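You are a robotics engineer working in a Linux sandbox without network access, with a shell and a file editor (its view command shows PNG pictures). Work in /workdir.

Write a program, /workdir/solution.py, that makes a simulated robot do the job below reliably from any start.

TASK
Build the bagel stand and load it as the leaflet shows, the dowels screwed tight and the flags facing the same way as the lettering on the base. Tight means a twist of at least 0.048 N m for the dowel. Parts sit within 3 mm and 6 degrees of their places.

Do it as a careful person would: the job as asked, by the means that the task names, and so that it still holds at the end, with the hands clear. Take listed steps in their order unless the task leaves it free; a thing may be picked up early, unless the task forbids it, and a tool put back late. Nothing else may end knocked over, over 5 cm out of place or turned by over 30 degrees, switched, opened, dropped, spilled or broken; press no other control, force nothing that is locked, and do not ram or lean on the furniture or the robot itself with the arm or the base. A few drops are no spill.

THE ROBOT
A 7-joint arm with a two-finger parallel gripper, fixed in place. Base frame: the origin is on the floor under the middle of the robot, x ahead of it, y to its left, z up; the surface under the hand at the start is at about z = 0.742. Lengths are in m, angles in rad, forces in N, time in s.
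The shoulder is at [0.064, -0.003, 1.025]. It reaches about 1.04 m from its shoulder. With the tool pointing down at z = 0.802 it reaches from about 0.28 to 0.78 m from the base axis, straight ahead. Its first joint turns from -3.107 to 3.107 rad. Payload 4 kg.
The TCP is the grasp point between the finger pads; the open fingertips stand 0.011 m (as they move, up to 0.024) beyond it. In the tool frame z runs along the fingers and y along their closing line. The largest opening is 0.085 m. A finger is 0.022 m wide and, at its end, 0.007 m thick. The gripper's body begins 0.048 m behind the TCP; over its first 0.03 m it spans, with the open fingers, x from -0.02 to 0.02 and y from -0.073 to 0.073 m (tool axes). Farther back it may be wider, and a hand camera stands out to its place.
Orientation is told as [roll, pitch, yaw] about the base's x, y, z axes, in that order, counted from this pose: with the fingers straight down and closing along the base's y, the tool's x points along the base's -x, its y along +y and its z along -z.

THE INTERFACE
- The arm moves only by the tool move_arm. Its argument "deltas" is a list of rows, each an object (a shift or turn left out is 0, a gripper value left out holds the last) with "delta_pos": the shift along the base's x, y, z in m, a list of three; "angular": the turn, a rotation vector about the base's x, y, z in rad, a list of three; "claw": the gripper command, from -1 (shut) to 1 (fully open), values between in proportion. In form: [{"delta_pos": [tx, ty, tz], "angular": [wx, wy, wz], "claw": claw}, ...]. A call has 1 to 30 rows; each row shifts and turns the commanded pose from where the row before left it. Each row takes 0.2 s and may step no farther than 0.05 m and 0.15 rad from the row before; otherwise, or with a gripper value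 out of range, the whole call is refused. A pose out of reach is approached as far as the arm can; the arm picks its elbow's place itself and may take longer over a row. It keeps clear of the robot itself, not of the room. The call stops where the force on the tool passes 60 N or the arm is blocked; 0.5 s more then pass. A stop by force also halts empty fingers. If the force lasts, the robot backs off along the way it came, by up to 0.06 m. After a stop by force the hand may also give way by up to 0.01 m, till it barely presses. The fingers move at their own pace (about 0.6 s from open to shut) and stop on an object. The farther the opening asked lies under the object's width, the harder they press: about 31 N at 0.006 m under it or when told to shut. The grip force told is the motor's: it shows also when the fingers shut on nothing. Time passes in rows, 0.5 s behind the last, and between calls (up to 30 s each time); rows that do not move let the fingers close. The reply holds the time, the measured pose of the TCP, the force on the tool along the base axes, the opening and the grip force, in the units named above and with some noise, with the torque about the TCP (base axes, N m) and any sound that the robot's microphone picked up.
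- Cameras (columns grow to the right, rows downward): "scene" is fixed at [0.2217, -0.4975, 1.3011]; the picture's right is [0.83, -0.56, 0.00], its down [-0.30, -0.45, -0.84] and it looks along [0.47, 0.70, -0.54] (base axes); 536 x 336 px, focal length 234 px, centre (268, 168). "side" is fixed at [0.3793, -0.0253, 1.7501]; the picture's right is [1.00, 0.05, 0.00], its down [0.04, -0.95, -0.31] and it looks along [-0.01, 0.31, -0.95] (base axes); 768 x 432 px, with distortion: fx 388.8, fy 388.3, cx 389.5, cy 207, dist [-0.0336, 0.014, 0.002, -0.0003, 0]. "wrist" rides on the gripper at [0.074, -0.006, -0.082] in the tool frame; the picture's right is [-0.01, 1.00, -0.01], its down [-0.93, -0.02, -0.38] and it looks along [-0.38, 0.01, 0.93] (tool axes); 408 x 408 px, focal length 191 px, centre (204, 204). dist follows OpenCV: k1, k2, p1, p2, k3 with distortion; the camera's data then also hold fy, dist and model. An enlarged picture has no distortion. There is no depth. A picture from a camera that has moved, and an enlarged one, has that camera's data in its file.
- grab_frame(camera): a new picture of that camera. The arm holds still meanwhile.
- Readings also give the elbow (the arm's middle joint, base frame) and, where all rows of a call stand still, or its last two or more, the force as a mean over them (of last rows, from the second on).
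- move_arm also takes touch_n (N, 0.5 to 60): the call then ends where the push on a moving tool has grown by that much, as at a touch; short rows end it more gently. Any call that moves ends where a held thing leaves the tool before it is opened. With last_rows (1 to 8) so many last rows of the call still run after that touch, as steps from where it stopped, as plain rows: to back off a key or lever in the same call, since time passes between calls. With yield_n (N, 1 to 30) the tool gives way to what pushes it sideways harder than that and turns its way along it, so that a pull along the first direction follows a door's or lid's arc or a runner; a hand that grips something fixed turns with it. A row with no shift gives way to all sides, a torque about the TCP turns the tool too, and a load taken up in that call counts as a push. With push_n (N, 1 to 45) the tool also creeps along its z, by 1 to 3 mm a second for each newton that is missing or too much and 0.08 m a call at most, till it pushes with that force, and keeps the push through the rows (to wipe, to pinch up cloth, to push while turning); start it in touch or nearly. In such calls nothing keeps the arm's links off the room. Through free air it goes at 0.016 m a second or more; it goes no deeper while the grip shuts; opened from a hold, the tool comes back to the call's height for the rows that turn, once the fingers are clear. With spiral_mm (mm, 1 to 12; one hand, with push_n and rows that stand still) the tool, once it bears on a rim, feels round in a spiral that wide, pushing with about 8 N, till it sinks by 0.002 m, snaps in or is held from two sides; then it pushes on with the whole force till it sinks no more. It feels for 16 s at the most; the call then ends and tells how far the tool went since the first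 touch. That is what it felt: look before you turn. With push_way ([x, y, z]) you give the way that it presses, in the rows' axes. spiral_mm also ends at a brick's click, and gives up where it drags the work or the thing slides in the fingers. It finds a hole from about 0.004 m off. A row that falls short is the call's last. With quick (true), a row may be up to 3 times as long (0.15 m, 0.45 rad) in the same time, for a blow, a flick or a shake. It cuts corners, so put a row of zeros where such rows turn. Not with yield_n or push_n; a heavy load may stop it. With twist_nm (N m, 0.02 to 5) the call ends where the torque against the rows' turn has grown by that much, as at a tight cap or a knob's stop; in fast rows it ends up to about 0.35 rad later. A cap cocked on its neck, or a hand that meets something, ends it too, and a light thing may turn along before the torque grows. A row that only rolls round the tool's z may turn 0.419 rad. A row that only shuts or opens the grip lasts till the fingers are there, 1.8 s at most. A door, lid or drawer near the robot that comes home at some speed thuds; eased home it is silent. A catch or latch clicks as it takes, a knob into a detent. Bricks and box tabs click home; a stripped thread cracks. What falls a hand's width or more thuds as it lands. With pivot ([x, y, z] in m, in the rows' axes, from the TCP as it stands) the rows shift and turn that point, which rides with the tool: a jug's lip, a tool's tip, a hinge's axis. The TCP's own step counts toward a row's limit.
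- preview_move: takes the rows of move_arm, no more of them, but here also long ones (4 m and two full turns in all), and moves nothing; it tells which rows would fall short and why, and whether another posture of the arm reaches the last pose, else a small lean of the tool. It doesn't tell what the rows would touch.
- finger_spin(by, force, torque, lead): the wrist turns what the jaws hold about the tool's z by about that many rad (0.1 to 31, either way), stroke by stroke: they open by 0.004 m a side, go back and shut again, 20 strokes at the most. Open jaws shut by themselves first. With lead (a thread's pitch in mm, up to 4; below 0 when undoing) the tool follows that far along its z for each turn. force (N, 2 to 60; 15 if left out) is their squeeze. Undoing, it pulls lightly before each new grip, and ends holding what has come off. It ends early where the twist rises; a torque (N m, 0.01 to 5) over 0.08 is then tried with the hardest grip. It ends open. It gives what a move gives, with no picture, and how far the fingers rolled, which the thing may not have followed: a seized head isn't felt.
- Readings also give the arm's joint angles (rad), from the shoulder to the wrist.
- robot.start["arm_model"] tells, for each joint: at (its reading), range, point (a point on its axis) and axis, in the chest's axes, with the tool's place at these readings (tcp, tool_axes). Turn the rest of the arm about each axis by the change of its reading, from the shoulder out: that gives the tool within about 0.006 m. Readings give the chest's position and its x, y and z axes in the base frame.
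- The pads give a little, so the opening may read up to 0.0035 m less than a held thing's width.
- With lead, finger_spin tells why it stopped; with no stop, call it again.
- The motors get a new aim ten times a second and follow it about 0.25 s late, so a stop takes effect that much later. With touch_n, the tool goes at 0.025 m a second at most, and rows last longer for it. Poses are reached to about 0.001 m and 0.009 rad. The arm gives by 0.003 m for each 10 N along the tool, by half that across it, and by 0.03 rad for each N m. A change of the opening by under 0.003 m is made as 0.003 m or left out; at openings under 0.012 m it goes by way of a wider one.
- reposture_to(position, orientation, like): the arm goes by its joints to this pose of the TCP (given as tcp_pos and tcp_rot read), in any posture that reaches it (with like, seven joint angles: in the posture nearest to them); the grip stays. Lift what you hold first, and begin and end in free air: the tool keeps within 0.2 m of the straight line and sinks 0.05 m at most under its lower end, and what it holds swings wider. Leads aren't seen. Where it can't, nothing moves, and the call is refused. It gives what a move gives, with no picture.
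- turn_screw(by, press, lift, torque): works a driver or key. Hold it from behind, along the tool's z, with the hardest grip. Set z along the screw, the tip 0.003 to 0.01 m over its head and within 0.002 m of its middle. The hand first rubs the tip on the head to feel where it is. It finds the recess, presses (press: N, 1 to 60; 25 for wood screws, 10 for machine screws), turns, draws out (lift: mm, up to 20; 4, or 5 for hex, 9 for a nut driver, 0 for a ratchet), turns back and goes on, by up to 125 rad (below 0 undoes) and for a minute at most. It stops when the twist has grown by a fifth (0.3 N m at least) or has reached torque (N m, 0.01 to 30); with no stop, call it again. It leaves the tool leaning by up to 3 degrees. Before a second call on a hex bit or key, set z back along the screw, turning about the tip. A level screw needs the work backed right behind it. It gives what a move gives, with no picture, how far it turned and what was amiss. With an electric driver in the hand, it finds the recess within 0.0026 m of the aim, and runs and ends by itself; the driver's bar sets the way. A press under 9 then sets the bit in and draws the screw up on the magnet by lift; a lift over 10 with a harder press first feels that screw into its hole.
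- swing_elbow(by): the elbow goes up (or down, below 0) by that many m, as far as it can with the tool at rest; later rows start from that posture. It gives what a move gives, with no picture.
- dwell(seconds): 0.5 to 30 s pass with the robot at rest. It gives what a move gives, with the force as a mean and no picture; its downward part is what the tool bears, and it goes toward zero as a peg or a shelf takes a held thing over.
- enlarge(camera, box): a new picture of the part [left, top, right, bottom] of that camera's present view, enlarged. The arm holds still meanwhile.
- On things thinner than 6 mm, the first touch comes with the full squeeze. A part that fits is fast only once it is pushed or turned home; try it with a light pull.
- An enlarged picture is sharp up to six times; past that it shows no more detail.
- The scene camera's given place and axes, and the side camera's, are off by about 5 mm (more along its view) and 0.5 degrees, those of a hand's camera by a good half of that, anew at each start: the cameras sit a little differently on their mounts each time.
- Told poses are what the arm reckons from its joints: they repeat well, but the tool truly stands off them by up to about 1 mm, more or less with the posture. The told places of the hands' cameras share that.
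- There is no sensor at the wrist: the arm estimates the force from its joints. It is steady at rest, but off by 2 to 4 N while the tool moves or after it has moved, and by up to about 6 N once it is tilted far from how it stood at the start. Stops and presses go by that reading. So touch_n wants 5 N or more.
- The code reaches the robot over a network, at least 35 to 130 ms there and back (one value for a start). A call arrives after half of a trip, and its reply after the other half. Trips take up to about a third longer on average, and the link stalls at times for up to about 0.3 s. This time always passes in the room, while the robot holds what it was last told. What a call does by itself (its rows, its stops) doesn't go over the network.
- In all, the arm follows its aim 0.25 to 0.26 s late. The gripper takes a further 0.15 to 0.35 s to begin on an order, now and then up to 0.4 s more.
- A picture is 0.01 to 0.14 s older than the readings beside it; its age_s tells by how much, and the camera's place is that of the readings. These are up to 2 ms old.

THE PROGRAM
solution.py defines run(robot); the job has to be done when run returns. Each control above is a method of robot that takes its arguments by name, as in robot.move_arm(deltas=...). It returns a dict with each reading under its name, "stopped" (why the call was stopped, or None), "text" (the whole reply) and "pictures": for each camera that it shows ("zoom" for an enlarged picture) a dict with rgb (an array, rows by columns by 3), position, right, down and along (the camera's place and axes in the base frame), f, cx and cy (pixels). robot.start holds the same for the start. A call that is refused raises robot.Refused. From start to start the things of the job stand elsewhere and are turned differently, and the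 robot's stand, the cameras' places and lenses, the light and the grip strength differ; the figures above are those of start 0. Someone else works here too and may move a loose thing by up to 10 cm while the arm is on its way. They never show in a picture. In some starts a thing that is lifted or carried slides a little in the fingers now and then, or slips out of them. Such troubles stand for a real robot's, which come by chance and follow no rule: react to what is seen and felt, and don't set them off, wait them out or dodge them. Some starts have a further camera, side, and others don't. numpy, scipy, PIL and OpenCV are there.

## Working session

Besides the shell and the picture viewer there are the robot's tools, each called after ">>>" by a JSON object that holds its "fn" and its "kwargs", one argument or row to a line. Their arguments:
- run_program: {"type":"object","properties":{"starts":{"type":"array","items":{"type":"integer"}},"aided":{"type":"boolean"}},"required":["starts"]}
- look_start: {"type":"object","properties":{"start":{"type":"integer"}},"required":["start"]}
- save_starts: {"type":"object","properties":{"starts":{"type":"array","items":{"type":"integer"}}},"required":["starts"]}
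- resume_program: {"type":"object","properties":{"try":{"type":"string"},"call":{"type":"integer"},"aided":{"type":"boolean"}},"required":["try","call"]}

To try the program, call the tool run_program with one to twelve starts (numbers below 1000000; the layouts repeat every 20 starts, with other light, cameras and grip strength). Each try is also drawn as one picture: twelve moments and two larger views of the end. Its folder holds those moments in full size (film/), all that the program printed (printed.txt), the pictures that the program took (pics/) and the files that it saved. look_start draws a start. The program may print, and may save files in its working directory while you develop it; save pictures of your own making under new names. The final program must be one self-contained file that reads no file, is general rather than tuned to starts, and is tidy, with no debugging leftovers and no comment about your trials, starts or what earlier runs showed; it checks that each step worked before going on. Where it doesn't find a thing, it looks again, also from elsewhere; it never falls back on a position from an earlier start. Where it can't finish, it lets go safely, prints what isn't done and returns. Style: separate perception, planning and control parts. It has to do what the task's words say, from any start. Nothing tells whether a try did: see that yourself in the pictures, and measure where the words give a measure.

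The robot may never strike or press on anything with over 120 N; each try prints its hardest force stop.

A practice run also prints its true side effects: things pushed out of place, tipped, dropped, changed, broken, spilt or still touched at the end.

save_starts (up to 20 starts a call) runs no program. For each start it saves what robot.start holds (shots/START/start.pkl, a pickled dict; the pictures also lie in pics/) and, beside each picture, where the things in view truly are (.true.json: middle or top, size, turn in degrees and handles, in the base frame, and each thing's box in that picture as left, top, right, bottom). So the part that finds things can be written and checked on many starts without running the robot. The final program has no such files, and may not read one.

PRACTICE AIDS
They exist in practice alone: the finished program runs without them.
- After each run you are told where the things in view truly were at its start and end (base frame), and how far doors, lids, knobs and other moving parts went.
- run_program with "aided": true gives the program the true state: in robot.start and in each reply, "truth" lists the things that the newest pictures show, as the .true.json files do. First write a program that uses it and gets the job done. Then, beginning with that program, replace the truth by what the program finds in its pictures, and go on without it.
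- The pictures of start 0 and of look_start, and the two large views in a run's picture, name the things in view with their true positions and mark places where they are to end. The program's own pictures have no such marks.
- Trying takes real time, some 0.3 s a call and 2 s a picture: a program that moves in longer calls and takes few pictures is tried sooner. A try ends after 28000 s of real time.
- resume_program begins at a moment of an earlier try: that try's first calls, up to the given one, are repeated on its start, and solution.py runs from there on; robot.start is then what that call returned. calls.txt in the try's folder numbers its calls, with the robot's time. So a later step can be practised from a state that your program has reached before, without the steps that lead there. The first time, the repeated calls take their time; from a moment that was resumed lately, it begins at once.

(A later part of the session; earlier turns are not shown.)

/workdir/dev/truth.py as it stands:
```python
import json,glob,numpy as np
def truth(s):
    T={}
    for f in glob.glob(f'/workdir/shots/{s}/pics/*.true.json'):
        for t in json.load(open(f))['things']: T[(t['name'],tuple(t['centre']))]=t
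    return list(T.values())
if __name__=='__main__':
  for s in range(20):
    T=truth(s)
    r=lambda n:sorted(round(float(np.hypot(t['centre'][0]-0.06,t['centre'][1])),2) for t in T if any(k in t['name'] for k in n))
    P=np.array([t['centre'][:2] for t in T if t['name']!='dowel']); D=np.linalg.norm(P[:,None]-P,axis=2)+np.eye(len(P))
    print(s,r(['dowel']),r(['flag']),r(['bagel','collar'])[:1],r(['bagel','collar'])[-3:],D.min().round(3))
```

```bash
cd /workdir && sed -n 300,600p src/4_*.py; cat dev/harness.py dev/mk.sh dev/res.py dev/drop1.py dev/ed.py dev/lg.sh
```

```text
                views = self.pilot.look_twice(known.points, 0.05, 0.6)
            else:
                views = [self.pilot.look_at(known.points, 0.1, 0.25, distance=0.33)]
            scene.loose = [old for old in scene.loose if not overlap(old, known)]
            self.find_parts(views, known.middle, 0.16)
            for part in [part for part in alike(step, scene.loose) if overlap(part, known)]:
                scene.work_area.append(part.position[:2])
                if plan := self.planner.grasp(part, step):
                    return step, *plan
        raise Setback("no such part is found within the hand's reach")

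    def inspect(self, step):
        """The step's part as two views show it on the stand, or None if it isn't there.

        Its place is taken against its post in the same views, so the camera's errors cancel.
        """
        seat, post = self.scene.seat(step), self.scene.post(step.post)
        views = self.pilot.look_twice(seat.points, 0.025, 0.6)
        seen = fit(seat, [view.without([post] if seat.shape.bore else []) for view in views],
                   slack(0.002, 0.002, 0.03, 0.1 * (step.kind == "flag")))
        if seat.shape.bore:
            post = replace(post, hidden_under=seen.points[:, 2].max())
        found = fit(post, [view.without([seen] if step.kind == "flag" else []) for view in views],
                    slack(0.001))
        error = (found.position - post.position) * (found.match > FAIR_MATCH)
        return seen.at(shifted(seen.pose, -error)) if seen.match > FAIR_MATCH else None


class Fitter:
    """Takes parts in the hand and fits them to the stand."""

    def __init__(self, pilot):
        self.pilot, self.scene, self.reach = pilot, pilot.scene, pilot.reach
        self.arm, self.camera, self.planner = pilot.arm, pilot.camera, pilot.planner
        self.taken = None  # the part in the hand, where it was before
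        self.grip = None

    @property
    def load(self):
        """The part in the hand, in the tool frame."""
        return replace(self.taken, pose=inverse(self.grip.hand), hidden_under=0.0)

    @property
    def held(self):
        return self.load.at(self.arm.pose @ self.load.pose)

    def holds(self):
        return (abs(self.arm.opening - self.grip.width) < 0.0025 + 0.12 * self.grip.width
                and (self.taken.kind == "bagel" or self.arm.squeeze > LEAST_FIRM_GRIP))

    def squeeze_softly(self, width):
        """Close on soft food a little farther each time, till the grip just carries it.

        The jaws take no small steps, and they drive hard where they stall a millimetre short of
        their order. So each try starts from a wider opening and aims barely under the last.
        """
        opening = 0.99 * width
        while opening > 0.88 * width:
            self.arm.set_opening(opening)
            squeeze = self.arm.mean_squeeze(SOFT_GRIP)
            if squeeze > SOFT_GRIP:
                return
            opening -= 0.0002 if squeeze > SOFT_GRIP / 2 else 0.0004
            self.arm.set_opening(opening + 0.005)
        raise Setback("the fingers find nothing between them")

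    def grasp(self, part, grip):
        """Look once more from just over the part, then close the fingers on it."""
        arm = self.arm
        arm.set_opening(grip.opening)
        self.pilot.go(shifted(grip.hand_at(part), APPROACH * UP))
        self.scene.loose = [other for other in self.scene.loose if not overlap(other, part)]
        close = self.camera.close_up(part.points, 0.012).without(self.scene.posts)
        part = fit(part, [close], slack(0.002, 0.0003, yaw=0.05))
        if part.match < 0.5:
            raise Setback("the part is no longer where it was")
        hand = grip.hand_at(part)
        arm.slide(shifted(hand, 0.8 * APPROACH * UP))
        arm.slide(hand, 0.004, touch_n=7)
        if not arm.is_at(hand, 0.003, 0.03):
            self.reach.failed.append(hand)
            raise Setback("the fingers met something on their way down")
        if part.kind == "bagel":
            self.squeeze_softly(grip.width)
        else:
            arm.set_opening(max(grip.width - 0.005, grip.width / 3))
        self.taken, self.grip = part, grip

    def take(self, part, grip):
        self.grasp(part, grip)
        if not (self.holds() and self.arm.rise(APPROACH, 0.01) and self.holds()):
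            raise Setback("the part isn't in the hand")

    def let_go(self):
        self.arm.set_opening(max(self.grip.width + 0.008, 0.026))
        self.taken = self.grip = None

    def put_back(self):
        """Set down what the hand holds where it came from, and lift the hand clear."""
        if self.taken and self.holds() and self.measure_load():
            hand = self.taken.pose @ self.grip.hand
            self.pilot.go(shifted(hand, APPROACH * UP), self.load)
            self.arm.slide(shifted(hand, 0.001 * UP), 0.004, touch_n=7)
        if self.taken:
            self.let_go()
        if self.arm.pose[2, 3] < self.scene.table + TRAVEL_HEIGHT + APPROACH:
            self.arm.rise(APPROACH)

    def measure_load(self, view=None):
        """Correct the held part's pose in the hand from a view. Tells whether it is there."""
        held = self.held
        seen = fit_held(held, view or self.camera.close_up(held.points, 0.014), self.arm.pose)
        if seen.match > 0.4:
            self.grip = replace(self.grip, hand=inverse(seen.pose) @ self.arm.pose)
        return seen.match > 0.4

    def sight_entry(self, step, view):
        """Where the view shows the hole or the post's top that the step's part goes to."""
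        entry = self.scene.entry(step)
        if step.kind == "dowel":
            pixel = find_insert(view, entry, 0.008)
            return None if pixel is None else view.on_level(pixel, entry[2])
        top = replace(self.scene.post(step.post), hidden_under=entry[2] - 0.025)
        seen = fit(top, [view.without([self.held])], slack(0.0015))
        return seen.position if seen.match > 0.45 else None

    def line_up(self, step):
        """Bring the held part near its place, and measure both in one view. Gives the delivery."""
        entry = self.scene.entry(step)
        for _ in range(3):
            planned = self.grip
            _, delivery = self.planner.delivery(step, planned, self.arm.posture)
            if delivery is None:
                raise Setback("the part can't be brought to its place as it is held")
            seated = delivery.seated
            self.pilot.go(delivery.waiting, self.load)
            view = self.camera.close_up(np.vstack([self.held.points, entry]), 0.014)
            if not (self.holds() and self.measure_load(view)):
                raise Setback("the part has left the hand")
            seen = self.sight_entry(step, view)
            if seen is not None and is_near(planned.hand, self.grip.hand, 0.004, 0.06):
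                return replace(delivery, seated=seated.at(shifted(seated.pose, seen - entry)))
        raise Setback("the stand isn't where it was")

    def poise(self, pose):
        """Hold the part at this pose, however it has slid in the fingers."""
        for _ in range(3):
            aimed = self.grip.hand
            if not (self.arm.slide(pose @ aimed) and self.measure_load()):
                raise Setback("the part has left the hand")
            self.arm.settle(pose @ self.grip.hand)
            if is_near(aimed, self.grip.hand, 0.0015, 0.02):
                return

    def thread_on(self, step, delivery, offset):
        """Lower the part through its entry, aiming off by an offset. Tells whether it went."""
        arm, seated = self.arm, shifted(delivery.seated.pose, offset)
        depth = self.scene.entry(step)[2] - delivery.seated.points[:, 2].min()
        aim, enough = dict(dowel=(0.0085, 0.005), flag=(depth + 0.001, depth - 0.005)).get(
            step.kind, (0.018, 0.014))
        self.poise(shifted(seated, (depth + 0.007) * UP))
        home = seated @ self.grip.hand
        arm.slide(shifted(home, (depth - aim) * UP), 0.0015, touch_n=6)
        entered = home[2, 3] + depth - arm.pose[2, 3] > enough
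        if entered and delivery.seated.shape.bore:
            low = shifted(home, (delivery.drop + 0.0015) * UP)
            if arm.slide(low, 0.005, touch_n=9):
                arm.settle(low)
        if entered:
            self.let_go()
        arm.rise(max(home[2, 3] + depth + 0.02 - arm.pose[2, 3], APPROACH * entered))
        return entered

    def put(self, step):
        """Line the held part up by sight and lower it into place; feel round if it sticks."""
        for ahead, sideways in ((0, 0), (0, 0), (1, 0), (-1, 0), (0, 1), (0, -1), (2, 0), (-2, 0)):
            delivery, across = self.line_up(step), self.arm.pose[:3, 1]
            offset = 0.002 * (ahead * np.cross(UP, across) + sideways * across)
            if self.thread_on(step, delivery, offset):
                return
        raise Setback("the part doesn't go on")

    def tighten(self, step):
        """Grasp the dowel that stands in its hole from straight above, and screw it tight."""
        arm, post = self.arm, self.scene.post(step.post)
        loose = post.at(shifted(post.pose, THREAD_TRAVEL * UP))
        hand = pose_of(loose.position - 0.01 * UP, hand_axes(self.reach.azimuth(post.position)))
        arm.set_opening(0.036)
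        self.scene.loose.append(loose)
        self.pilot.go(shifted(hand, APPROACH * UP))
        self.scene.loose.remove(loose)
        arm.settle(shifted(hand, APPROACH * UP))
        view = self.camera.close_up(loose.points, 0.015)
        if fit(loose, [view], slack(0.003, 0.002, 0.03)).match < 0.4:
            raise Setback("the dowel doesn't stand in its hole")
        if not arm.slide(hand, 0.005, touch_n=7):
            raise Setback("the fingers met something on their way down")
        tight = any(arm.screw_in() and arm.screw_in() for _ in range(5))
        arm.set_opening(0.03)
        arm.rise(APPROACH)
        if not tight:
            raise Setback("the dowel doesn't come tight")

    def straighten(self, step, part):
        """Grasp a part that is on the stand but not in its seat, and move it there."""
        if plan := self.planner.grasp(part, step):
            self.grasp(*plan)
            seat = turned_like(self.scene.seat(step), self.taken)
            self.arm.slide(shifted(seat.pose @ self.grip.hand, 0.001 * UP), 0.003, touch_n=7)
            self.let_go()
            self.arm.rise(APPROACH)


class Job:
    """Finds the kit, then takes the leaflet's steps one by one and checks each."""

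    def __init__(self, robot):
        self.robot, self.pilot = robot, Pilot(robot)
        self.scene, self.scout, self.fitter = self.pilot.scene, Scout(self.pilot), Fitter(self.pilot)
        self.under_way = None  # the step whose part was taken last, till it is found in place

    def persist(self, action):
        """Try something till it works, with the hand freed after each setback."""
        for attempt in range(ATTEMPTS):
            try:
                if attempt:
                    self.fitter.put_back()
                return action(attempt)
            except (Setback, self.robot.Refused) as setback:
                reason = str(setback)
        raise Setback(reason)

    def prepare(self, _attempt):
        self.scout.measure_base()
        self.scout.read_leaflet()
        self.scout.find_front()

    def is_seated(self, step, part):
        return is_near(turned_like(self.scene.seat(step), part).pose, part.pose, *TOLERANCE)

    def finish(self, step):
        """Tighten the step's part if it is a dowel, check it, and set it right where it is off."""
        if step.kind == "dowel":
            self.fitter.tighten(step)
        self.scene.done.append(step)
        try:
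            part = self.scout.inspect(step)
        finally:
            self.scene.done.remove(step)
        if part is None:
            raise Setback(f"the {step} isn't there")
        if not self.is_seated(step, part):
            if step.kind != "dowel":
                self.fitter.straighten(step, part)
            raise Setback(f"the {step} is off its place")
        self.scene.done.append(step)
        self.under_way = None

    def advance(self, attempt):
        """Get one more step done. After a setback, first see how things stand."""
        if attempt:
            self.scout.survey(SURVEY_SHIFTS[(attempt - 1) % len(SURVEY_SHIFTS)])
        if not (self.under_way and self.scout.inspect(self.under_way)):
            self.under_way = None
            step, part, grip = self.scout.choose(self.scene.open_stages[0])
            self.fitter.take(part, grip)
            self.under_way = step
            self.fitter.put(step)
        self.finish(self.under_way)

    def run(self):
        try:
            self.persist(self.prepare)
            while self.scene.open_stages:
                self.persist(self.advance)
            print("The stand is built and loaded.")
        except Setback as setback:
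            left = ", ".join(str(step) for stage in self.scene.open_stages for step in stage)
            print(f"Stopped because {setback}. Not done: {left or 'the whole stand'}.")
        with suppress(Setback, self.robot.Refused):
            self.fitter.put_back()
            self.pilot.hover(self.scout.ahead)


def run(robot):
    Job(robot).run()


# ---- dev harness
import pickle, time, inspect, sys, traceback, zlib, base64
LOG=[]; EXTRA={}; FITS=[]; NOTES=[]; CALLS=[0]; JOB=[]; OUT=open('log.txt','w'); STATES={}
np.set_printoptions(precision=4,suppress=True,linewidth=200)
def log(*a): print('[%d]'%CALLS[0],*a,file=OUT,flush=True)
def note(*a): log('NOTE',*a); NOTES.append('[%d] '%CALLS[0]+' '.join(map(str,a)))
METHODS={n:c for c in (Pilot,Scout,Fitter,Job) for n,f in c.__dict__.items() if inspect.isfunction(f) and n[0]!='_'}
def where(n=3):
    f=sys._getframe(2); o=[]
    while f:
        nm=f.f_code.co_name
        if nm in METHODS and nm not in('look_at','look_twice','advance','persist','run','prepare','go','hover'): o.append(nm)
        f=f.f_back
    return '<'.join(o[:n])
class Spy:
    def __init__(s,r): s.r=r; s.start=r.start; s.Refused=r.Refused; s.truth=r.start.get('truth')
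    def __getattr__(s,n):
        def call(**k):
            try: o=getattr(s.r,n)(**k)
            except s.Refused as e: note('REFUSED',n,str(e)[:30]); raise
            CALLS[0]+=1; s.truth=o.get('truth')
            if 'tcp_pos' in o:
                short=[x for x in o if 'reach' in x]; snd=[(x,o[x]) for x in o if 'sound' in x or 'heard' in x]
                log(n,where(1),len(k.get('deltas',[])),{a:b for a,b in k.items() if a!='deltas'} or '','t%.0f'%o['clock'],np.array(o['tcp_pos']),'F',np.round(o['force'],1),'op %.4f %.1fN'%(o['opening'],o['finger_force']),'q',np.round(o['joint angles'],1),o['stopped'] or '',short or '',snd or '',o.get('fingers rolled',''))
                if short or snd or (o['stopped'] and n!='finger_spin' and where(1)!='thread_on'): note(where(1),(o['stopped'] or '')[:40],short and 'SHORT' or '',snd or '')
            return o
        return call
_enl=Camera._enlarge
def _enlarge(self,*a):
    v=_enl(self,*a); v.index=len(LOG)
    LOG.append(dict(v.picture,tag=where(1),H=self.arm.pose,opening=self.arm.opening,me=self.mount_error,cast=v.cast,truth=self.robot.truth,call=CALLS[0]))
    log('pic',v.index,where(1)); return v
Camera._enlarge=_enlarge
_fit=fit
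def fit(g,views,spread):
    t=_fit(g,views,spread); w=where(1)
    if w!='find_parts':
        FITS.append(dict(tag=w,kind=g.kind,colour=g.colour,guess=g.pose,pose=t.pose,match=t.match,hid=g.hidden_under,views=[v.index for v in views],spread=spread,call=CALLS[0]))
        log('fit',w,g.kind,g.colour,'m %.2f'%t.match,'d',((t.position-g.position)*1e3).round(1),'rot',np.degrees(turn_vector(t.pose[:3,:3]@g.pose[:3,:3].T)).round(1),t.position)
    return t
def traced(name):
    f=getattr(METHODS[name],name)
    def g(self,*a,**k):
        try: r=f(self,*a,**k)
        except Setback as e:
            if not hasattr(e,'seen'): e.seen=1; note('SETBACK',name,e)
            raise
        if name=='choose': log('CHOSE',r[0],r[1].position,'m %.2f'%r[1].match,'lean %.2f w %.3f op %.3f skew %.1f'%(angle_between(r[2].hand[:3,2],-UP),r[2].width,r[2].opening,r[2].skew))
        if name=='survey': log('LOOSE',[(t.colour,round(t.match,2)) for t in self.scene.loose])
        if name=='squeeze_softly': log('SOFT %.4f %.1f'%(self.arm.opening,self.arm.squeeze))
        if name=='sight_entry': log('entry',None if r is None else ((r-self.scene.entry(a[0]))*1e3).round(1))
        if name in('prepare','advance'):
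            sc=self.scene; STATES[CALLS[0]]=dict(pose=sc.base.pose,scale=sc.scale,me=self.pilot.camera.mount_error,cast=self.pilot.camera.cast,stages=[[tuple(vars(s).values()) for s in st] for st in sc.stages],done=[tuple(vars(s).values()) for s in sc.done],
                loose=[(t.kind,t.colour,t.pose,t.match,t.hidden_under) for t in sc.loose],fix=[tuple(vars(s).values()) for s in sc.board],cups=[tuple(vars(s).values()) for s in sc.cups],area=list(sc.work_area)); log('STATE saved',len(sc.done))
        return r
    setattr(METHODS[name],name,g)
for _n in METHODS: traced(_n)
_init=Job.__init__
def __init(self,r): _init(self,r); JOB.append(self)
Job.__init__=__init
def restore(j,blob):
    d=pickle.loads(zlib.decompress(base64.b64decode(blob))); sc=j.scene; sc.set_base(d['pose'],d['scale']); j.pilot.camera.mount_error=d['me']; j.pilot.camera.cast=d['cast']; j.scout.ahead=j.pilot.reach.azimuth(sc.base.position)
    sc.stages=[[Step(*s) for s in st] for st in d['stages']]; sc.done=[Step(*s) for s in d['done']]; sc.loose=[Thing(k,c,sc.shapes[k],p,m,h) for k,c,p,m,h in d['loose']]
    sc.board=[Solid(*s) for s in d['fix'][-2:]]; sc.cups=[Solid(*s) for s in d['cups']]; sc.work_area=d['area']
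run2=run
def run(robot):
    t0=time.process_time()
    try: run2(Spy(robot))
    except Exception: note('CRASH',traceback.format_exc()[-500:])
    finally:
        j=JOB[-1]
        if j.scene.base: EXTRA.update(pose=j.scene.base.pose,scale=j.scene.scale,table=j.scene.table,seats=[(str(s),s.kind,s.colour,j.scene.seat(s).pose) for st in j.scene.stages for s in st])
        EXTRA.update(me=j.pilot.camera.mount_error,mount=j.pilot.camera.mount,start={k:v for k,v in robot.start.items() if k!='pictures'},fits=FITS,states=STATES,notes=NOTES)
        pickle.dump(LOG,open('d.pkl','wb')); pickle.dump(EXTRA,open('x.pkl','wb'))
        print('done',len(j.scene.done) if j.scene else None,'cpu %.0f'%(time.process_time()-t0),'; '.join(NOTES)[-900:])
#!/bin/sh
cd /workdir; cat src/[1-4]_*.py dev/harness.py "$@" > solution.py; python3 -c "import ast;ast.parse(open('solution.py').read())"
# usage: res.py RUN NDONE [extra files]: builds solution.py that resumes from the state with NDONE steps done; prints the call
import sys,pickle,zlib,base64,os
x=pickle.load(open('/workdir/runs/%s/x.pkl'%sys.argv[1],'rb'))
c=[k for k,v in x['states'].items() if len(v['done'])==int(sys.argv[2])][0]
open('/tmp/res.py','w').write('\nBLOB=%r\ndef run2(robot):\n    j=Job(robot); restore(j,BLOB); j.prepare=lambda a:None; MAIN(j)\ndef MAIN(j): j.run() if hasattr(j,"run") else j.build()\n'%base64.b64encode(zlib.compress(pickle.dumps(x['states'][c]))))
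os.system('/workdir/dev/mk.sh /tmp/res.py '+' '.join(sys.argv[3:])); print('resume at call',c+x.get('first',0))

def drop_on_route(j,step,frac):
    f,arm,pl=j.fitter,j.pilot.arm,j.pilot.planner
    goal=pl.delivery(step,f.grip,arm.posture)[1].waiting
    r=pl.route(arm.pose,arm.posture,goal,arm.opening,f.load)
    if frac>=1: arm.travel(r,goal)
    else:
        arm.slide(r.lifted,0.03); P=np.array(r.postures); t=frac*(len(P)-1); k=int(t)
        if frac>0: arm.swing(list(P[1:k+1])+[P[k]+(t-k)*(P[k+1]-P[k])])
    at=f.held.middle; f.let_go(); j.robot.dwell(seconds=4); return at
def run2(robot):
    j=Job(robot); j.persist(j.prepare)
    rng=np.random.default_rng(int(robot.start['tcp_pos'][0]*1e4)); sc=j.scene
    parts=[p for k in('dowel','flag','collar') for p in sc.loose if p.kind==k]+list({p.colour:p for p in sc.loose if p.kind=='bagel'}.values())
    for part in parts:
        step=[s for st in sc.stages for s in alike(part,st)]; step=step[rng.integers(len(step))]
        try:
            plan=j.pilot.planner.grasp(part,step)
            if not plan: continue
            j.fitter.take(*plan); frac=rng.uniform(0 if part.kind=='dowel' else 0.6,1.1); at=drop_on_route(j,step,frac)
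            EXTRA.setdefault('drops',[]).append((part.kind,part.colour,part.middle,at))
        except Setback: j.fitter.put_back()
    MAIN(j)
def MAIN(j):
    robot=j.robot; sc=j.scene
    EXTRA['survey']=[v.index for v in j.scout.survey()]; EXTRA['loose']=[(t.kind,t.colour,t.pose,t.match,t.hidden_under) for t in sc.loose]
    robot.grab_frame(camera='wrist'); tr=robot.truth; EXTRA['truth']=tr; EXTRA['sets']=[]
    for t in tr or []:
        m=np.array(t['centre'])
        if any(norm(l.middle-m)<0.008 for l in sc.loose) or m[2]<0.7: continue
        try:
            used=[]; idx=[]
            for k in range(4):
                v=j.pilot.look_at(m[None],0.1 if 'dowel' in str(t) else 0.06,0.55,side_cost=lambda s: sum(4*max(0,1.4-abs(wrap(s-u))) for u in used))
                used.append(bearing(v.eye-m)); idx.append(v.index)
            EXTRA['sets'].append((t,idx))
        except Setback: pass
class F:
    def __init__(s,n): import glob; s.p=glob.glob('/workdir/src/%d_*.py'%n)[0] if isinstance(n,int) else n; s.s=open(s.p).read()
    def sub(s,a,b,new):
        assert s.s.count(a)==1,(s.s.count(a),a); i=s.s.index(a); j=s.s.index(b,i) if b else len(s.s); s.s=s.s[:i]+new+s.s[j:]
    def rep(s,a,b,n=1):
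        assert s.s.count(a)==n,(s.s.count(a),a); s.s=s.s.replace(a,b)
    def __enter__(s): return s
    def __exit__(s,e,*a):
        if e is None: open(s.p,'w').write(s.s)
#!/bin/sh
# compact log: run pattern
grep -E "$2" /workdir/runs/$1/log.txt | sed -E 's/ q \[[^]]*\]//; s/move_arm //; s/\[ +/[/g; s/ +\]/]/g; s/  +/ /g; s/\{.by.: 28[^}]*\}//; s/the twist at the wrist rose to the/TW/' | cut -c1-${3:-150}
```

```bash
cd /workdir && dev/mk.sh
```

```text
(no output)
```

>>> {"fn": "run_program", "kwargs": {
  "starts": [46,47,48,49]
}}

```text
start 46: the program ran to its end; ended at 1745 s after 754 calls; force stops 0; side effects: none; picture: runs/041_start46/film.png
truly, at the start (base frame, m): collar middle [0.43, 0.585, 0.746], turned -32.0 degrees; plain mini bagel middle [0.573, 0.339, 0.749], turned -94.0 degrees; plain mini bagel middle [0.315, 0.305, 0.749], turned 136.0 degrees; plain mini bagel middle [0.464, 0.294, 0.749], turned -44.0 degrees; plain flag middle [0.498, 0.51, 0.764], turned -45.0 degrees; collar middle [0.159, 0.667, 0.746], turned 151.0 degrees; cocoa mini bagel middle [0.198, 0.393, 0.749], turned 121.0 degrees; cocoa mini bagel middle [0.146, 0.473, 0.749], turned -144.0 degrees; green tea flag middle [0.546, 0.254, 0.764], turned 75.0 degrees; collar middle [0.475, 0.161, 0.746], turned 139.0 degrees; green tea mini bagel middle [0.367, 0.172, 0.749], turned 18.0 degrees; green tea mini bagel middle [0.211, 0.567, 0.749], turned -21.0 degrees; green tea mini bagel middle [0.088, 0.424, 0.749], turned 143.0 degrees; cocoa flag middle [0.551, 0.458, 0.764], turned 85.0 degrees; dowel middle [0.293, 0.708, 0.819], turned -127.0 degrees; dowel middle [0.334, 0.677, 0.819], turned -127.0 degrees
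truly, at the end (base frame, m): collar middle [0.415, 0.384, 0.776], turned 31.0 degrees; plain mini bagel middle [0.28, 0.512, 0.844], turned -79.0 degrees; plain mini bagel middle [0.282, 0.512, 0.796], turned 93.0 degrees; plain mini bagel middle [0.281, 0.512, 0.82], turned -88.0 degrees; plain flag middle [0.281, 0.511, 0.915], turned -42.0 degrees; collar middle [0.348, 0.447, 0.776], turned 123.0 degrees; cocoa mini bagel middle [0.349, 0.448, 0.796], turned 47.0 degrees; cocoa mini bagel middle [0.349, 0.448, 0.82], turned 142.0 degrees; green tea flag middle [0.348, 0.448, 0.915], turned 136.0 degrees; collar middle [0.282, 0.512, 0.776], turned -145.0 degrees; green tea mini bagel middle [0.416, 0.383, 0.796], turned -26.0 degrees; green tea mini bagel middle [0.415, 0.383, 0.844], turned 53.0 degrees; green tea mini bagel middle [0.415, 0.384, 0.82], turned 126.0 degrees; cocoa flag middle [0.416, 0.383, 0.915], turned 137.0 degrees; dowel middle [0.415, 0.384, 0.832], turned -41.0 degrees; dowel middle [0.348, 0.448, 0.832], turned 17.0 degrees
The stand is built and loaded.
done 17 cpu 76 [32] REFUSED reposture_to it found no way there; nothing; [85] REFUSED reposture_to it found no way there; nothing; [203] REFUSED reposture_to it found no way there; nothing; [234] REFUSED reposture_to it found no way there; nothing; [363] REFUSED reposture_to it found no way there; nothing; [412] REFUSED reposture_to it found no way there; nothing; [484] SETBACK finish the lime bagel on the right is off its place; [495] REFUSED reposture_to it found no way there; nothing; [548] REFUSED reposture_to it found no way there; nothing

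start 47: the program ran to its end; ended at 1515 s after 706 calls; force stops 0; side effects: none; picture: runs/041_start47/film.png
truly, at the start (base frame, m): collar middle [0.131, 0.455, 0.744], turned -138.0 degrees; plain mini bagel middle [0.222, 0.58, 0.748], turned 123.0 degrees; plain mini bagel middle [0.082, 0.598, 0.748], turned -172.0 degrees; plain mini bagel middle [0.035, 0.533, 0.748], turned -16.0 degrees; plain flag middle [0.497, 0.496, 0.761], turned 129.0 degrees; collar middle [0.648, 0.227, 0.744], turned 121.0 degrees; cocoa mini bagel middle [0.443, 0.214, 0.748], turned 130.0 degrees; cocoa mini bagel middle [0.739, 0.333, 0.748], turned -174.0 degrees; cocoa flag middle [0.568, 0.404, 0.761], turned 71.0 degrees; collar middle [0.433, 0.483, 0.744], turned -69.0 degrees; green tea mini bagel middle [0.553, 0.135, 0.748], turned 3.0 degrees; green tea mini bagel middle [0.503, 0.072, 0.748], turned 38.0 degrees; green tea mini bagel middle [0.256, 0.4, 0.748], turned -162.0 degrees; green tea flag middle [0.342, 0.188, 0.761], turned -87.0 degrees; dowel middle [0.23, 0.697, 0.811], turned -144.0 degrees; dowel middle [0.257, 0.663, 0.811], turned -144.0 degrees
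truly, at the end (base frame, m): collar middle [0.312, 0.471, 0.772], turned 151.0 degrees; plain mini bagel middle [0.311, 0.469, 0.834], turned 138.0 degrees; plain mini bagel middle [0.312, 0.471, 0.812], turned 158.0 degrees; plain mini bagel middle [0.313, 0.471, 0.791], turned -74.0 degrees; plain flag middle [0.313, 0.471, 0.9], turned 138.0 degrees; collar middle [0.435, 0.354, 0.772], turned 152.0 degrees; cocoa mini bagel middle [0.373, 0.414, 0.791], turned 99.0 degrees; cocoa mini bagel middle [0.374, 0.414, 0.812], turned -162.0 degrees; cocoa flag middle [0.373, 0.412, 0.9], turned 137.0 degrees; collar middle [0.374, 0.412, 0.772], turned -29.0 degrees; green tea mini bagel middle [0.435, 0.352, 0.834], turned 48.0 degrees; green tea mini bagel middle [0.436, 0.354, 0.812], turned 87.0 degrees; green tea mini bagel middle [0.434, 0.354, 0.791], turned -102.0 degrees; green tea flag middle [0.435, 0.353, 0.9], turned -43.0 degrees; dowel middle [0.435, 0.354, 0.823], turned 152.0 degrees; dowel middle [0.374, 0.412, 0.823], turned -177.0 degrees
The stand is built and loaded.
done 17 cpu 66 [172] REFUSED reposture_to it found no way there; nothing; [181] REFUSED reposture_to it found no way there; nothing; [275] REFUSED reposture_to it found no way there; nothing; [352] REFUSED reposture_to it found no way there; nothing; [427] SETBACK finish the lime bagel on the right is off its place; [503] REFUSED reposture_to it found no way there; nothing; [541] REFUSED reposture_to it found no way there; nothing

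start 48: the program ran to its end; ended at 1674 s after 701 calls; force stops 0; side effects: none; picture: runs/041_start48/film.png
truly, at the start (base frame, m): collar middle [0.118, 0.583, 0.752], turned 2.0 degrees; plain mini bagel middle [0.643, 0.195, 0.756], turned 48.0 degrees; plain mini bagel middle [0.226, 0.39, 0.756], turned -39.0 degrees; plain mini bagel middle [0.556, 0.061, 0.756], turned 134.0 degrees; plain flag middle [0.697, 0.336, 0.77], turned -165.0 degrees; collar middle [0.366, 0.238, 0.752], turned -146.0 degrees; cocoa mini bagel middle [0.305, 0.344, 0.756], turned -146.0 degrees; cocoa mini bagel middle [0.479, 0.72, 0.756], turned -147.0 degrees; green tea flag middle [0.524, 0.488, 0.77], turned 27.0 degrees; collar middle [0.21, 0.523, 0.752], turned -112.0 degrees; green tea mini bagel middle [0.654, 0.398, 0.756], turned 158.0 degrees; green tea mini bagel middle [0.493, 0.193, 0.756], turned 173.0 degrees; green tea mini bagel middle [0.465, 0.574, 0.756], turned 130.0 degrees; cocoa flag middle [0.534, 0.251, 0.77], turned 111.0 degrees; dowel middle [0.291, 0.675, 0.822], turned -132.0 degrees; dowel middle [0.328, 0.638, 0.822], turned -132.0 degrees
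truly, at the end (base frame, m): collar middle [0.449, 0.325, 0.782], turned -43.0 degrees; plain mini bagel middle [0.355, 0.473, 0.846], turned 113.0 degrees; plain mini bagel middle [0.356, 0.475, 0.801], turned -23.0 degrees; plain mini bagel middle [0.357, 0.475, 0.823], turned -164.0 degrees; plain flag middle [0.356, 0.474, 0.914], turned -58.0 degrees; collar middle [0.355, 0.475, 0.782], turned 135.0 degrees; cocoa mini bagel middle [0.403, 0.4, 0.801], turned -113.0 degrees; cocoa mini bagel middle [0.403, 0.4, 0.823], turned -147.0 degrees; green tea flag middle [0.403, 0.399, 0.914], turned 122.0 degrees; collar middle [0.403, 0.4, 0.782], turned -139.0 degrees; green tea mini bagel middle [0.451, 0.325, 0.846], turned -155.0 degrees; green tea mini bagel middle [0.449, 0.325, 0.801], turned 173.0 degrees; green tea mini bagel middle [0.449, 0.325, 0.823], turned 99.0 degrees; cocoa flag middle [0.448, 0.325, 0.914], turned 121.0 degrees; dowel middle [0.449, 0.325, 0.834], turned -101.0 degrees; dowel middle [0.402, 0.4, 0.834], turned -82.0 degrees
The stand is built and loaded.
done 17 cpu 78 [189] SETBACK grasp the part is no longer where it was; [221] REFUSED reposture_to it found no way there; nothing; [236] REFUSED reposture_to it found no way there; nothing; [327] REFUSED reposture_to it found no way there; nothing; [456] REFUSED reposture_to it found no way there; nothing

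start 49: the program ran to its end; ended at 1551 s after 650 calls; force stops 0; side effects: none; picture: runs/041_start49/film.png
truly, at the start (base frame, m): collar middle [0.577, 0.13, 0.749], turned 89.0 degrees; plain mini bagel middle [0.653, -0.048, 0.753], turned 16.0 degrees; plain mini bagel middle [0.213, 0.411, 0.753], turned 119.0 degrees; plain mini bagel middle [0.725, 0.25, 0.753], turned 52.0 degrees; plain flag middle [0.87, 0.28, 0.766], turned -89.0 degrees; collar middle [0.363, 0.302, 0.749], turned -161.0 degrees; cocoa mini bagel middle [0.674, 0.056, 0.753], turned -52.0 degrees; cocoa mini bagel middle [0.297, 0.465, 0.753], turned 97.0 degrees; green tea flag middle [0.8, 0.114, 0.766], turned -158.0 degrees; collar middle [0.531, 0.03, 0.749], turned -40.0 degrees; green tea mini bagel middle [0.31, 0.385, 0.753], turned -49.0 degrees; green tea mini bagel middle [0.341, 0.223, 0.753], turned -98.0 degrees; green tea mini bagel middle [0.663, 0.32, 0.753], turned 37.0 degrees; cocoa flag middle [0.445, 0.102, 0.766], turned -67.0 degrees; dowel middle [0.426, 0.614, 0.816], turned 178.0 degrees; dowel middle [0.42, 0.564, 0.816], turned 178.0 degrees
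truly, at the end (base frame, m): collar middle [0.512, 0.223, 0.777], turned 85.0 degrees; plain mini bagel middle [0.437, 0.372, 0.817], turned 58.0 degrees; plain mini bagel middle [0.437, 0.373, 0.795], turned 26.0 degrees; plain mini bagel middle [0.435, 0.372, 0.838], turned 94.0 degrees; plain flag middle [0.436, 0.372, 0.903], turned -64.0 degrees; collar middle [0.437, 0.372, 0.777], turned -118.0 degrees; cocoa mini bagel middle [0.476, 0.298, 0.817], turned -10.0 degrees; cocoa mini bagel middle [0.476, 0.298, 0.795], turned 32.0 degrees; green tea flag middle [0.474, 0.298, 0.903], turned -64.0 degrees; collar middle [0.475, 0.298, 0.777], turned -57.0 degrees; green tea mini bagel middle [0.512, 0.223, 0.817], turned -8.0 degrees; green tea mini bagel middle [0.512, 0.225, 0.795], turned -145.0 degrees; green tea mini bagel middle [0.511, 0.222, 0.838], turned 48.0 degrees; cocoa flag middle [0.513, 0.224, 0.903], turned -63.0 degrees; dowel middle [0.512, 0.223, 0.827], turned -143.0 degrees; dowel middle [0.475, 0.298, 0.827], turned -146.0 degrees
The stand is built and loaded.
done 17 cpu 65 [203] REFUSED reposture_to it found no way there; nothing
```

View /workdir/runs/041_start46/film.png

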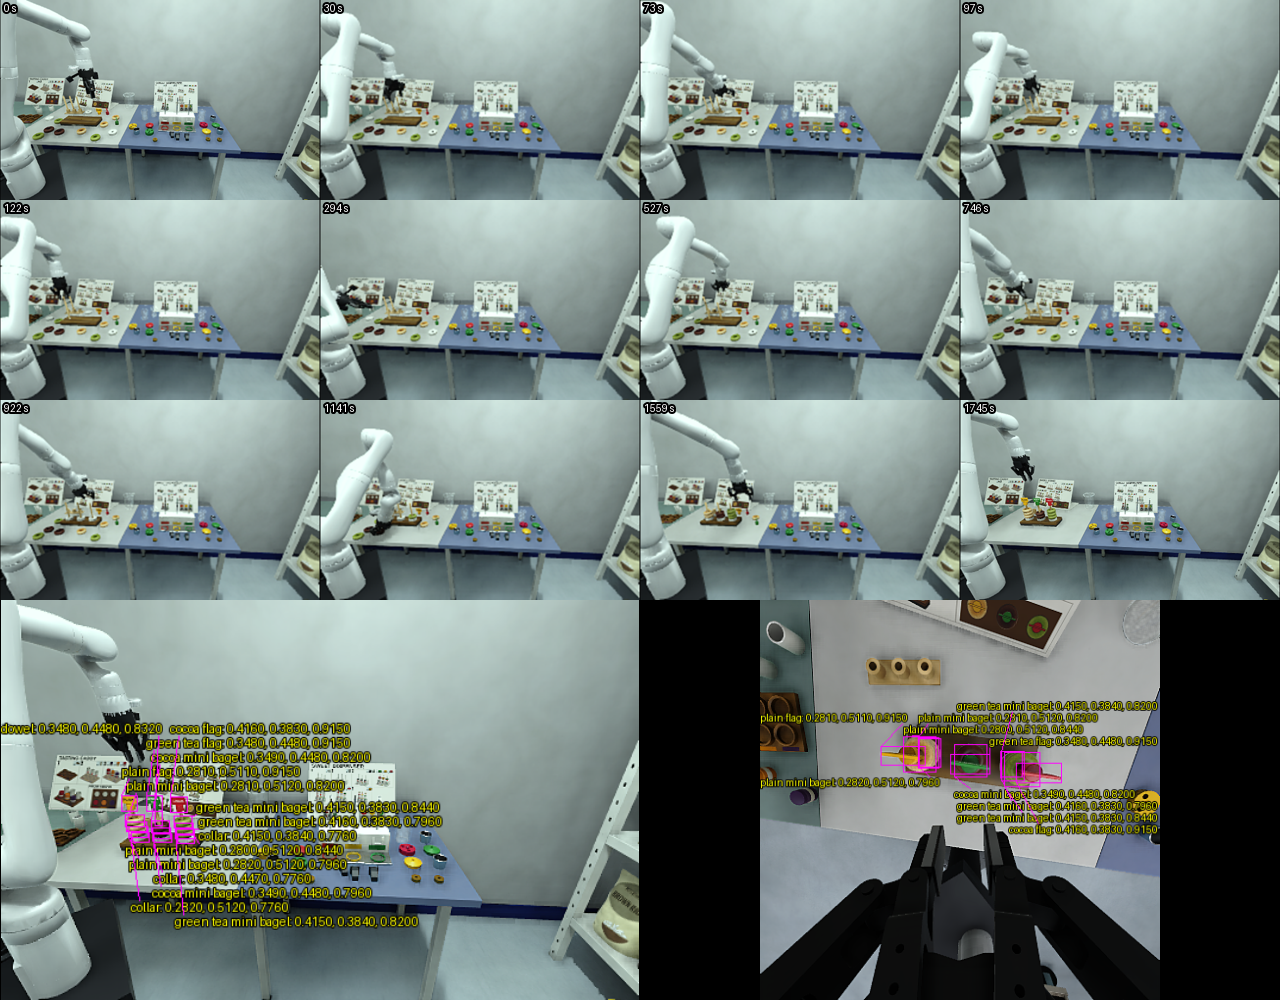

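```bash
cd /workdir; ls runs/041_start46 runs/041_start46/film; cat dev/data.py dev/fits.py | head -80; for s in 46 47 48 49; do echo == $s; dev/lg.sh 041_start$s 'SETBACK|fit inspect (bagel|collar|flag)' 110 | awk '{print}' | tail -22; done
```

```text
runs/041_start46:
calls.txt
d.pkl
film
film.png
log.txt
pics
printed.txt
solution.py
x.pkl

runs/041_start46/film:
00_0s.png
01_30s.png
02_73s.png
03_97s.png
04_122s.png
05_294s.png
06_527s.png
07_746s.png
08_922s.png
09_1141s.png
10_1559s.png
11_1745s.png
import glob,pickle,sys,numpy as np,types,os
sys.path.insert(0,'/workdir/dev')
from truth import truth
def source(files='/workdir/src/[1-4]_*.py'):
    m=types.ModuleType('S'); sys.modules['S']=m
    txt=''.join(open(f).read() for f in sorted(glob.glob(files)))
    open('/tmp/S.py','w').write(txt)
    exec(compile(txt,'/tmp/S.py','exec'),m.__dict__); return m
S=source()
RUNS=sorted(glob.glob('/workdir/runs/01[789]_start*'),key=lambda r:int(r.split('start')[-1])%20)
def view(l,me=None,cast=None):
    hand=[S.apply(l['H'],p) for p in S.finger_pieces(l['opening'])+[S.PALM]]
    v=S.View(l,l['me'] if me is None else me,l['cast'] if cast is None else cast,hand); v.tag=l['tag']; return v
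def load(r):
    if not r.startswith('/'): r='/workdir/runs/'+r
    return pickle.load(open(r+'/d.pkl','rb')),pickle.load(open(r+'/x.pkl','rb')),int(r.split('start')[-1])
NAMES={'collar':('collar','white'),'dowel':('dowel','beech'),'plain mini bagel':('bagel','golden'),'cocoa mini bagel':('bagel','brown'),'green tea mini bagel':('bagel','lime'),'plain flag':('flag','yellow'),'cocoa flag':('flag','red'),'green tea flag':('flag','green')}
import cv2
def crop(v,things,size=240,text='',margin=1.35,col=[(0,0,255),(255,0,0),(0,160,0)]):
    p=v.project(things[0].points); c=(p.min(0)+p.max(0))/2; h=np.ptp(p,axis=0).max()*margin/2
    if h>204: c,h=np.array([203.5,203.5]),204
    k=size/(2*h)
    M=np.array([[k,0,-(c[0]-h)*k],[0,k,-(c[1]-h)*k]])
    im=cv2.warpAffine(np.clip(v.picture['rgb']/v.cast,0,255).astype(np.uint8)[:,:,::-1].copy(),M,(size,size),flags=cv2.INTER_CUBIC)
    for t,cl in zip(things,col*9):
        pts=S.outline(t,v)[0]
        for q in v.project(pts): cv2.circle(im,tuple(np.round((q-c+h)*k*4).astype(int).tolist()),3,cl,-1,cv2.LINE_AA,2)
    cv2.putText(im,text,(2,12),0,0.42,(255,0,0),1); return im
def sheet(g,n,path='/workdir/v/a.png'):
    g=list(g)
    while len(g)%n: g.append(g[0]*0)
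    cv2.imwrite(path,np.vstack([np.hstack(g[i:i+n]) for i in range(0,len(g),n)]))
# usage: fits.py COLS SIZE RUN:regex ... : overlays of logged fits whose "tag kind colour call" matches
import sys,re; sys.path.insert(0,'/workdir/dev')
from data import *
g=[]
for a in sys.argv[3:]:
    r,pat=a.split(':'); L,x,s=load(r); sh=S.kit_shapes(x['scale'])
    for f in x['fits']:
        if re.search(pat,'%s %s %s %d'%(f['tag'],f['kind'],f['colour'],f['call'])):
            t=S.Thing(f['kind'],f['colour'],sh[f['kind']],f['pose'],f['match'],f['hid'])
            for i in f['views']: g.append(crop(view(L[i]),[t],int(sys.argv[2]),'%d %s %.2f'%(f['call'],f['tag'],f['match'])))
sheet(g,int(sys.argv[1])); print(len(g))
== 46
[209] fit inspect collar white m 1.00 d [-0.2 0.2 -0.4] rot [0.7 -0.2 -0.] [0.2813 0.5121 0.7768]
[240] fit inspect collar white m 1.00 d [0.2 -0.4 -0.6] rot [0.7 -0.5 0.] [0.3487 0.4478 0.7766]
[269] fit inspect collar white m 1.00 d [-1. -0.4 -0.3] rot [0.7 0.3 -0.] [0.4144 0.3841 0.7768]
[316] fit inspect bagel lime m 1.00 d [0.3 -0.9 -0.2] rot [1.1 1.7 -0.] [0.4158 0.3836 0.7971]
[369] fit inspect bagel golden m 1.00 d [0.2 0.2 0.3] rot [1. -0.6 -0.] [0.2816 0.5121 0.7975]
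[418] fit inspect bagel brown m 1.00 d [0.9 0.3 -1.] rot [-1.2 0.5 -0.] [0.3493 0.4485 0.7962]
[466] fit inspect bagel lime m 1.00 d [-2.9 -2.6 -0.3] rot [-0.6 -0.1 0.] [0.4126 0.3819 0.8206]
[484] NOTE SETBACK finish the lime bagel on the right is off its place
[505] fit inspect bagel lime m 1.00 d [-0.3 -0.5 -0.1] rot [0.8 0.5 0.] [0.4152 0.384 0.8207]
[509] fit inspect bagel lime m 1.00 d [-0.1 -0.5 -0.1] rot [0.4 0.6 0.] [0.4153 0.384 0.8208]
[550] fit inspect bagel brown m 1.00 d [1. -0.1 0.1] rot [-0.6 -1.6 -0.] [0.3494 0.4481 0.8209]
[597] fit inspect bagel golden m 1.00 d [-0.1 -0.2 0.4] rot [0.1 0.9 0.] [0.2813 0.5117 0.8213]
[635] fit inspect bagel lime m 1.00 d [-0.5 -1. -0.4] rot [-0.9 1.3 0.] [0.415 0.3835 0.844]
[672] fit inspect bagel golden m 1.00 d [-1. -0.3 -0.1] rot [-0.4 0.6 -0.] [0.2804 0.5116 0.8444]
[695] fit inspect flag green m 0.96 d [-0.6 -0.5 -0.3] rot [0.4 0.2 -0.] [0.3479 0.4477 0.9114]
[717] fit inspect flag red m 0.96 d [0.1 -0.9 -0.9] rot [0.4 0.2 0.9] [0.4155 0.3836 0.9108]
[745] fit inspect flag yellow m 0.96 d [-0.7 -0.9 -0.7] rot [0.5 0.4 2.3] [0.2808 0.511 0.9111]
== 47
[186] fit inspect collar white m 1.00 d [-0.4 0.1 0.8] rot [0.7 -0.4 -0.] [0.3128 0.4711 0.7749]
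[216] fit inspect collar white m 0.99 d [-0.2 -0.6 -0.] rot [-0.5 -0.6 0.] [0.3741 0.412 0.7741]
[245] fit inspect collar white m 1.00 d [-0.7 -0.6 -0.2] rot [0.7 0.3 -0.] [0.4347 0.3536 0.7739]
[279] fit inspect bagel brown m 0.76 d [-0.6 0.4 -0.6] rot [1.8 -3.5 0.] [0.3737 0.4131 0.7918]
[323] fit inspect bagel lime m 1.00 d [-1.6 0.1 -1.3] rot [0.5 2. -0.] [0.4338 0.3543 0.7911]
[360] fit inspect bagel golden m 1.00 d [-1.6 1. -0.8] rot [0.3 -3.2 -0.] [0.3116 0.472 0.7916]
[403] fit inspect bagel lime m 1.00 d [-3.1 1.4 -0.6] rot [0.4 1.7 -0.] [0.4323 0.3557 0.8134]
[427] NOTE SETBACK finish the lime bagel on the right is off its place
[449] fit inspect bagel lime m 1.00 d [0.2 -0.3 -0.4] rot [0.3 1.6 0.] [0.4356 0.354 0.8137]
[453] fit inspect bagel lime m 0.99 d [0.6 -0.9 -0.1] rot [0.2 0.4 0.] [0.436 0.3534 0.814]
[509] fit inspect bagel golden m 1.00 d [-2.5 0.1 -0.5] rot [1. -1.5 -0.] [0.3107 0.4712 0.8135]
[546] fit inspect bagel brown m 0.71 d [-0.3 2.4 -2.4] rot [-0.4 0.3 0.] [0.374 0.415 0.8117]
[583] fit inspect bagel lime m 1.00 d [-0.9 -1.9 0.6] rot [-1.8 0.1 0.] [0.4345 0.3523 0.8362]
[620] fit inspect bagel golden m 1.00 d [-3.1 -2.1 1.4] rot [0. -0.9 -0.] [0.3101 0.469 0.837]
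[648] fit inspect flag green m 0.96 d [-0.9 -1.6 0.1] rot [-0. -0.7 0.8] [0.4345 0.3527 0.8973]
[671] fit inspect flag red m 0.98 d [-1.3 -0.9 -0.7] rot [0.2 -0.3 0.7] [0.373 0.4117 0.8964]
[699] fit inspect flag yellow m 0.95 d [-1.1 -1.6 -0.2] rot [0.5 0.6 2.3] [0.3121 0.4694 0.8969]
== 48
[189] NOTE SETBACK grasp the part is no longer where it was
[242] fit inspect collar white m 1.00 d [0. 0.3 -0.] rot [0.4 -0.2 -0.] [0.3562 0.475 0.7814]
[271] fit inspect collar white m 1.00 d [0.8 0.4 -0.2] rot [0.4 -0.4 -0.] [0.4036 0.4001 0.7812]
[301] fit inspect collar white m 1.00 d [0.4 -0.5 0.2] rot [0.2 0.1 -0.] [0.4498 0.3243 0.7816]
[332] fit inspect bagel golden m 0.94 d [1.2 0.5 0.5] rot [0.4 -2.7 0.] [0.3574 0.4752 0.8011]
[378] fit inspect bagel brown m 0.86 d [1.1 -0.2 -0.5] rot [1.1 0.8 0.] [0.4039 0.3995 0.8]
[418] fit inspect bagel lime m 1.00 d [-0.2 -0.3 0.4] rot [0.5 0.7 0.] [0.4492 0.3244 0.801]
[461] fit inspect bagel golden m 0.98 d [1.5 0.3 0.3] rot [-0.2 -0.5 0.] [0.3577 0.475 0.8234]
[502] fit inspect bagel lime m 1.00 d [0.3 0.1 0.2] rot [-0.4 1.1 -0.] [0.4498 0.3248 0.8233]
[545] fit inspect bagel brown m 0.98 d [1. 0.2 -0.7] rot [0.7 -0.9 -0.] [0.4038 0.3999 0.8224]
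[591] fit inspect bagel golden m 0.95 d [-0.8 -2. 0.2] rot [-0.1 0.6 0.] [0.3554 0.4727 0.8459]
[624] fit inspect bagel lime m 1.00 d [1.6 0.2 -0.5] rot [0.6 -1. 0.] [0.451 0.3249 0.8452]
[649] fit inspect flag red m 0.97 d [-0.4 -0. -0.7] rot [-0.1 -0.4 -1.] [0.449 0.3247 0.9092]
[672] fit inspect flag green m 0.96 d [0.3 -0.3 -0.4] rot [-0.2 -0.7 0.1] [0.4031 0.3994 0.9095]
[696] fit inspect flag yellow m 0.92 d [0.3 -0.2 0.5] rot [-0.1 -0.8 0.] [0.3565 0.4745 0.9104]
== 49
[191] fit inspect collar white m 0.82 d [-1.4 -1.8 0.5] rot [-0.1 0.3 -0.] [0.4382 0.3728 0.7779]
[223] fit inspect collar white m 0.97 d [-1.1 -1.2 -1.] rot [-0.6 0. 0.] [0.4759 0.2983 0.7764]
[256] fit inspect collar white m 0.98 d [-1.5 -1.4 0.3] rot [0.1 0.6 0.] [0.513 0.2231 0.7777]
[296] fit inspect bagel lime m 1.00 d [-2.4 -0.2 1.5] rot [0.5 -0.4 0.] [0.5121 0.2244 0.7971]
[345] fit inspect bagel golden m 1.00 d [-2.1 -0.8 -0.6] rot [-1.3 -0.9 -0.] [0.4376 0.3737 0.7949]
[386] fit inspect bagel brown m 0.84 d [-0.3 -1.1 0.4] rot [0.1 0.2 -0.] [0.4768 0.2984 0.7959]
[421] fit inspect bagel lime m 1.00 d [-1.1 -0.6 0.] rot [-0.7 0.8 -0.] [0.5134 0.2239 0.817]
[455] fit inspect bagel golden m 1.00 d [-1.5 -1.6 0.5] rot [-0.3 -0.6 -0.] [0.4381 0.373 0.8175]
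[504] fit inspect bagel brown m 0.92 d [-0.7 -0.9 -0.7] rot [-0.9 1.4 0.] [0.4763 0.2986 0.8163]
[540] fit inspect bagel lime m 1.00 d [-2.3 -1.5 -0.1] rot [-0.7 1.3 -0.] [0.5121 0.223 0.8383]
[570] fit inspect bagel golden m 1.00 d [-3.8 -2.4 -0.9] rot [1.2 2.3 0.] [0.4359 0.3721 0.8374]
[596] fit inspect flag red m 0.98 d [-0.6 0.2 -1.] rot [0.4 -0.3 0.8] [0.5138 0.2247 0.8984]
[621] fit inspect flag green m 0.95 d [-1.1 -1.6 -1.6] rot [0.2 -0.4 0.1] [0.476 0.298 0.8978]
[648] fit inspect flag yellow m 0.97 d [-1.9 -1.8 -2.4] rot [-0. -0.4 -1.] [0.4377 0.3727 0.897]
```

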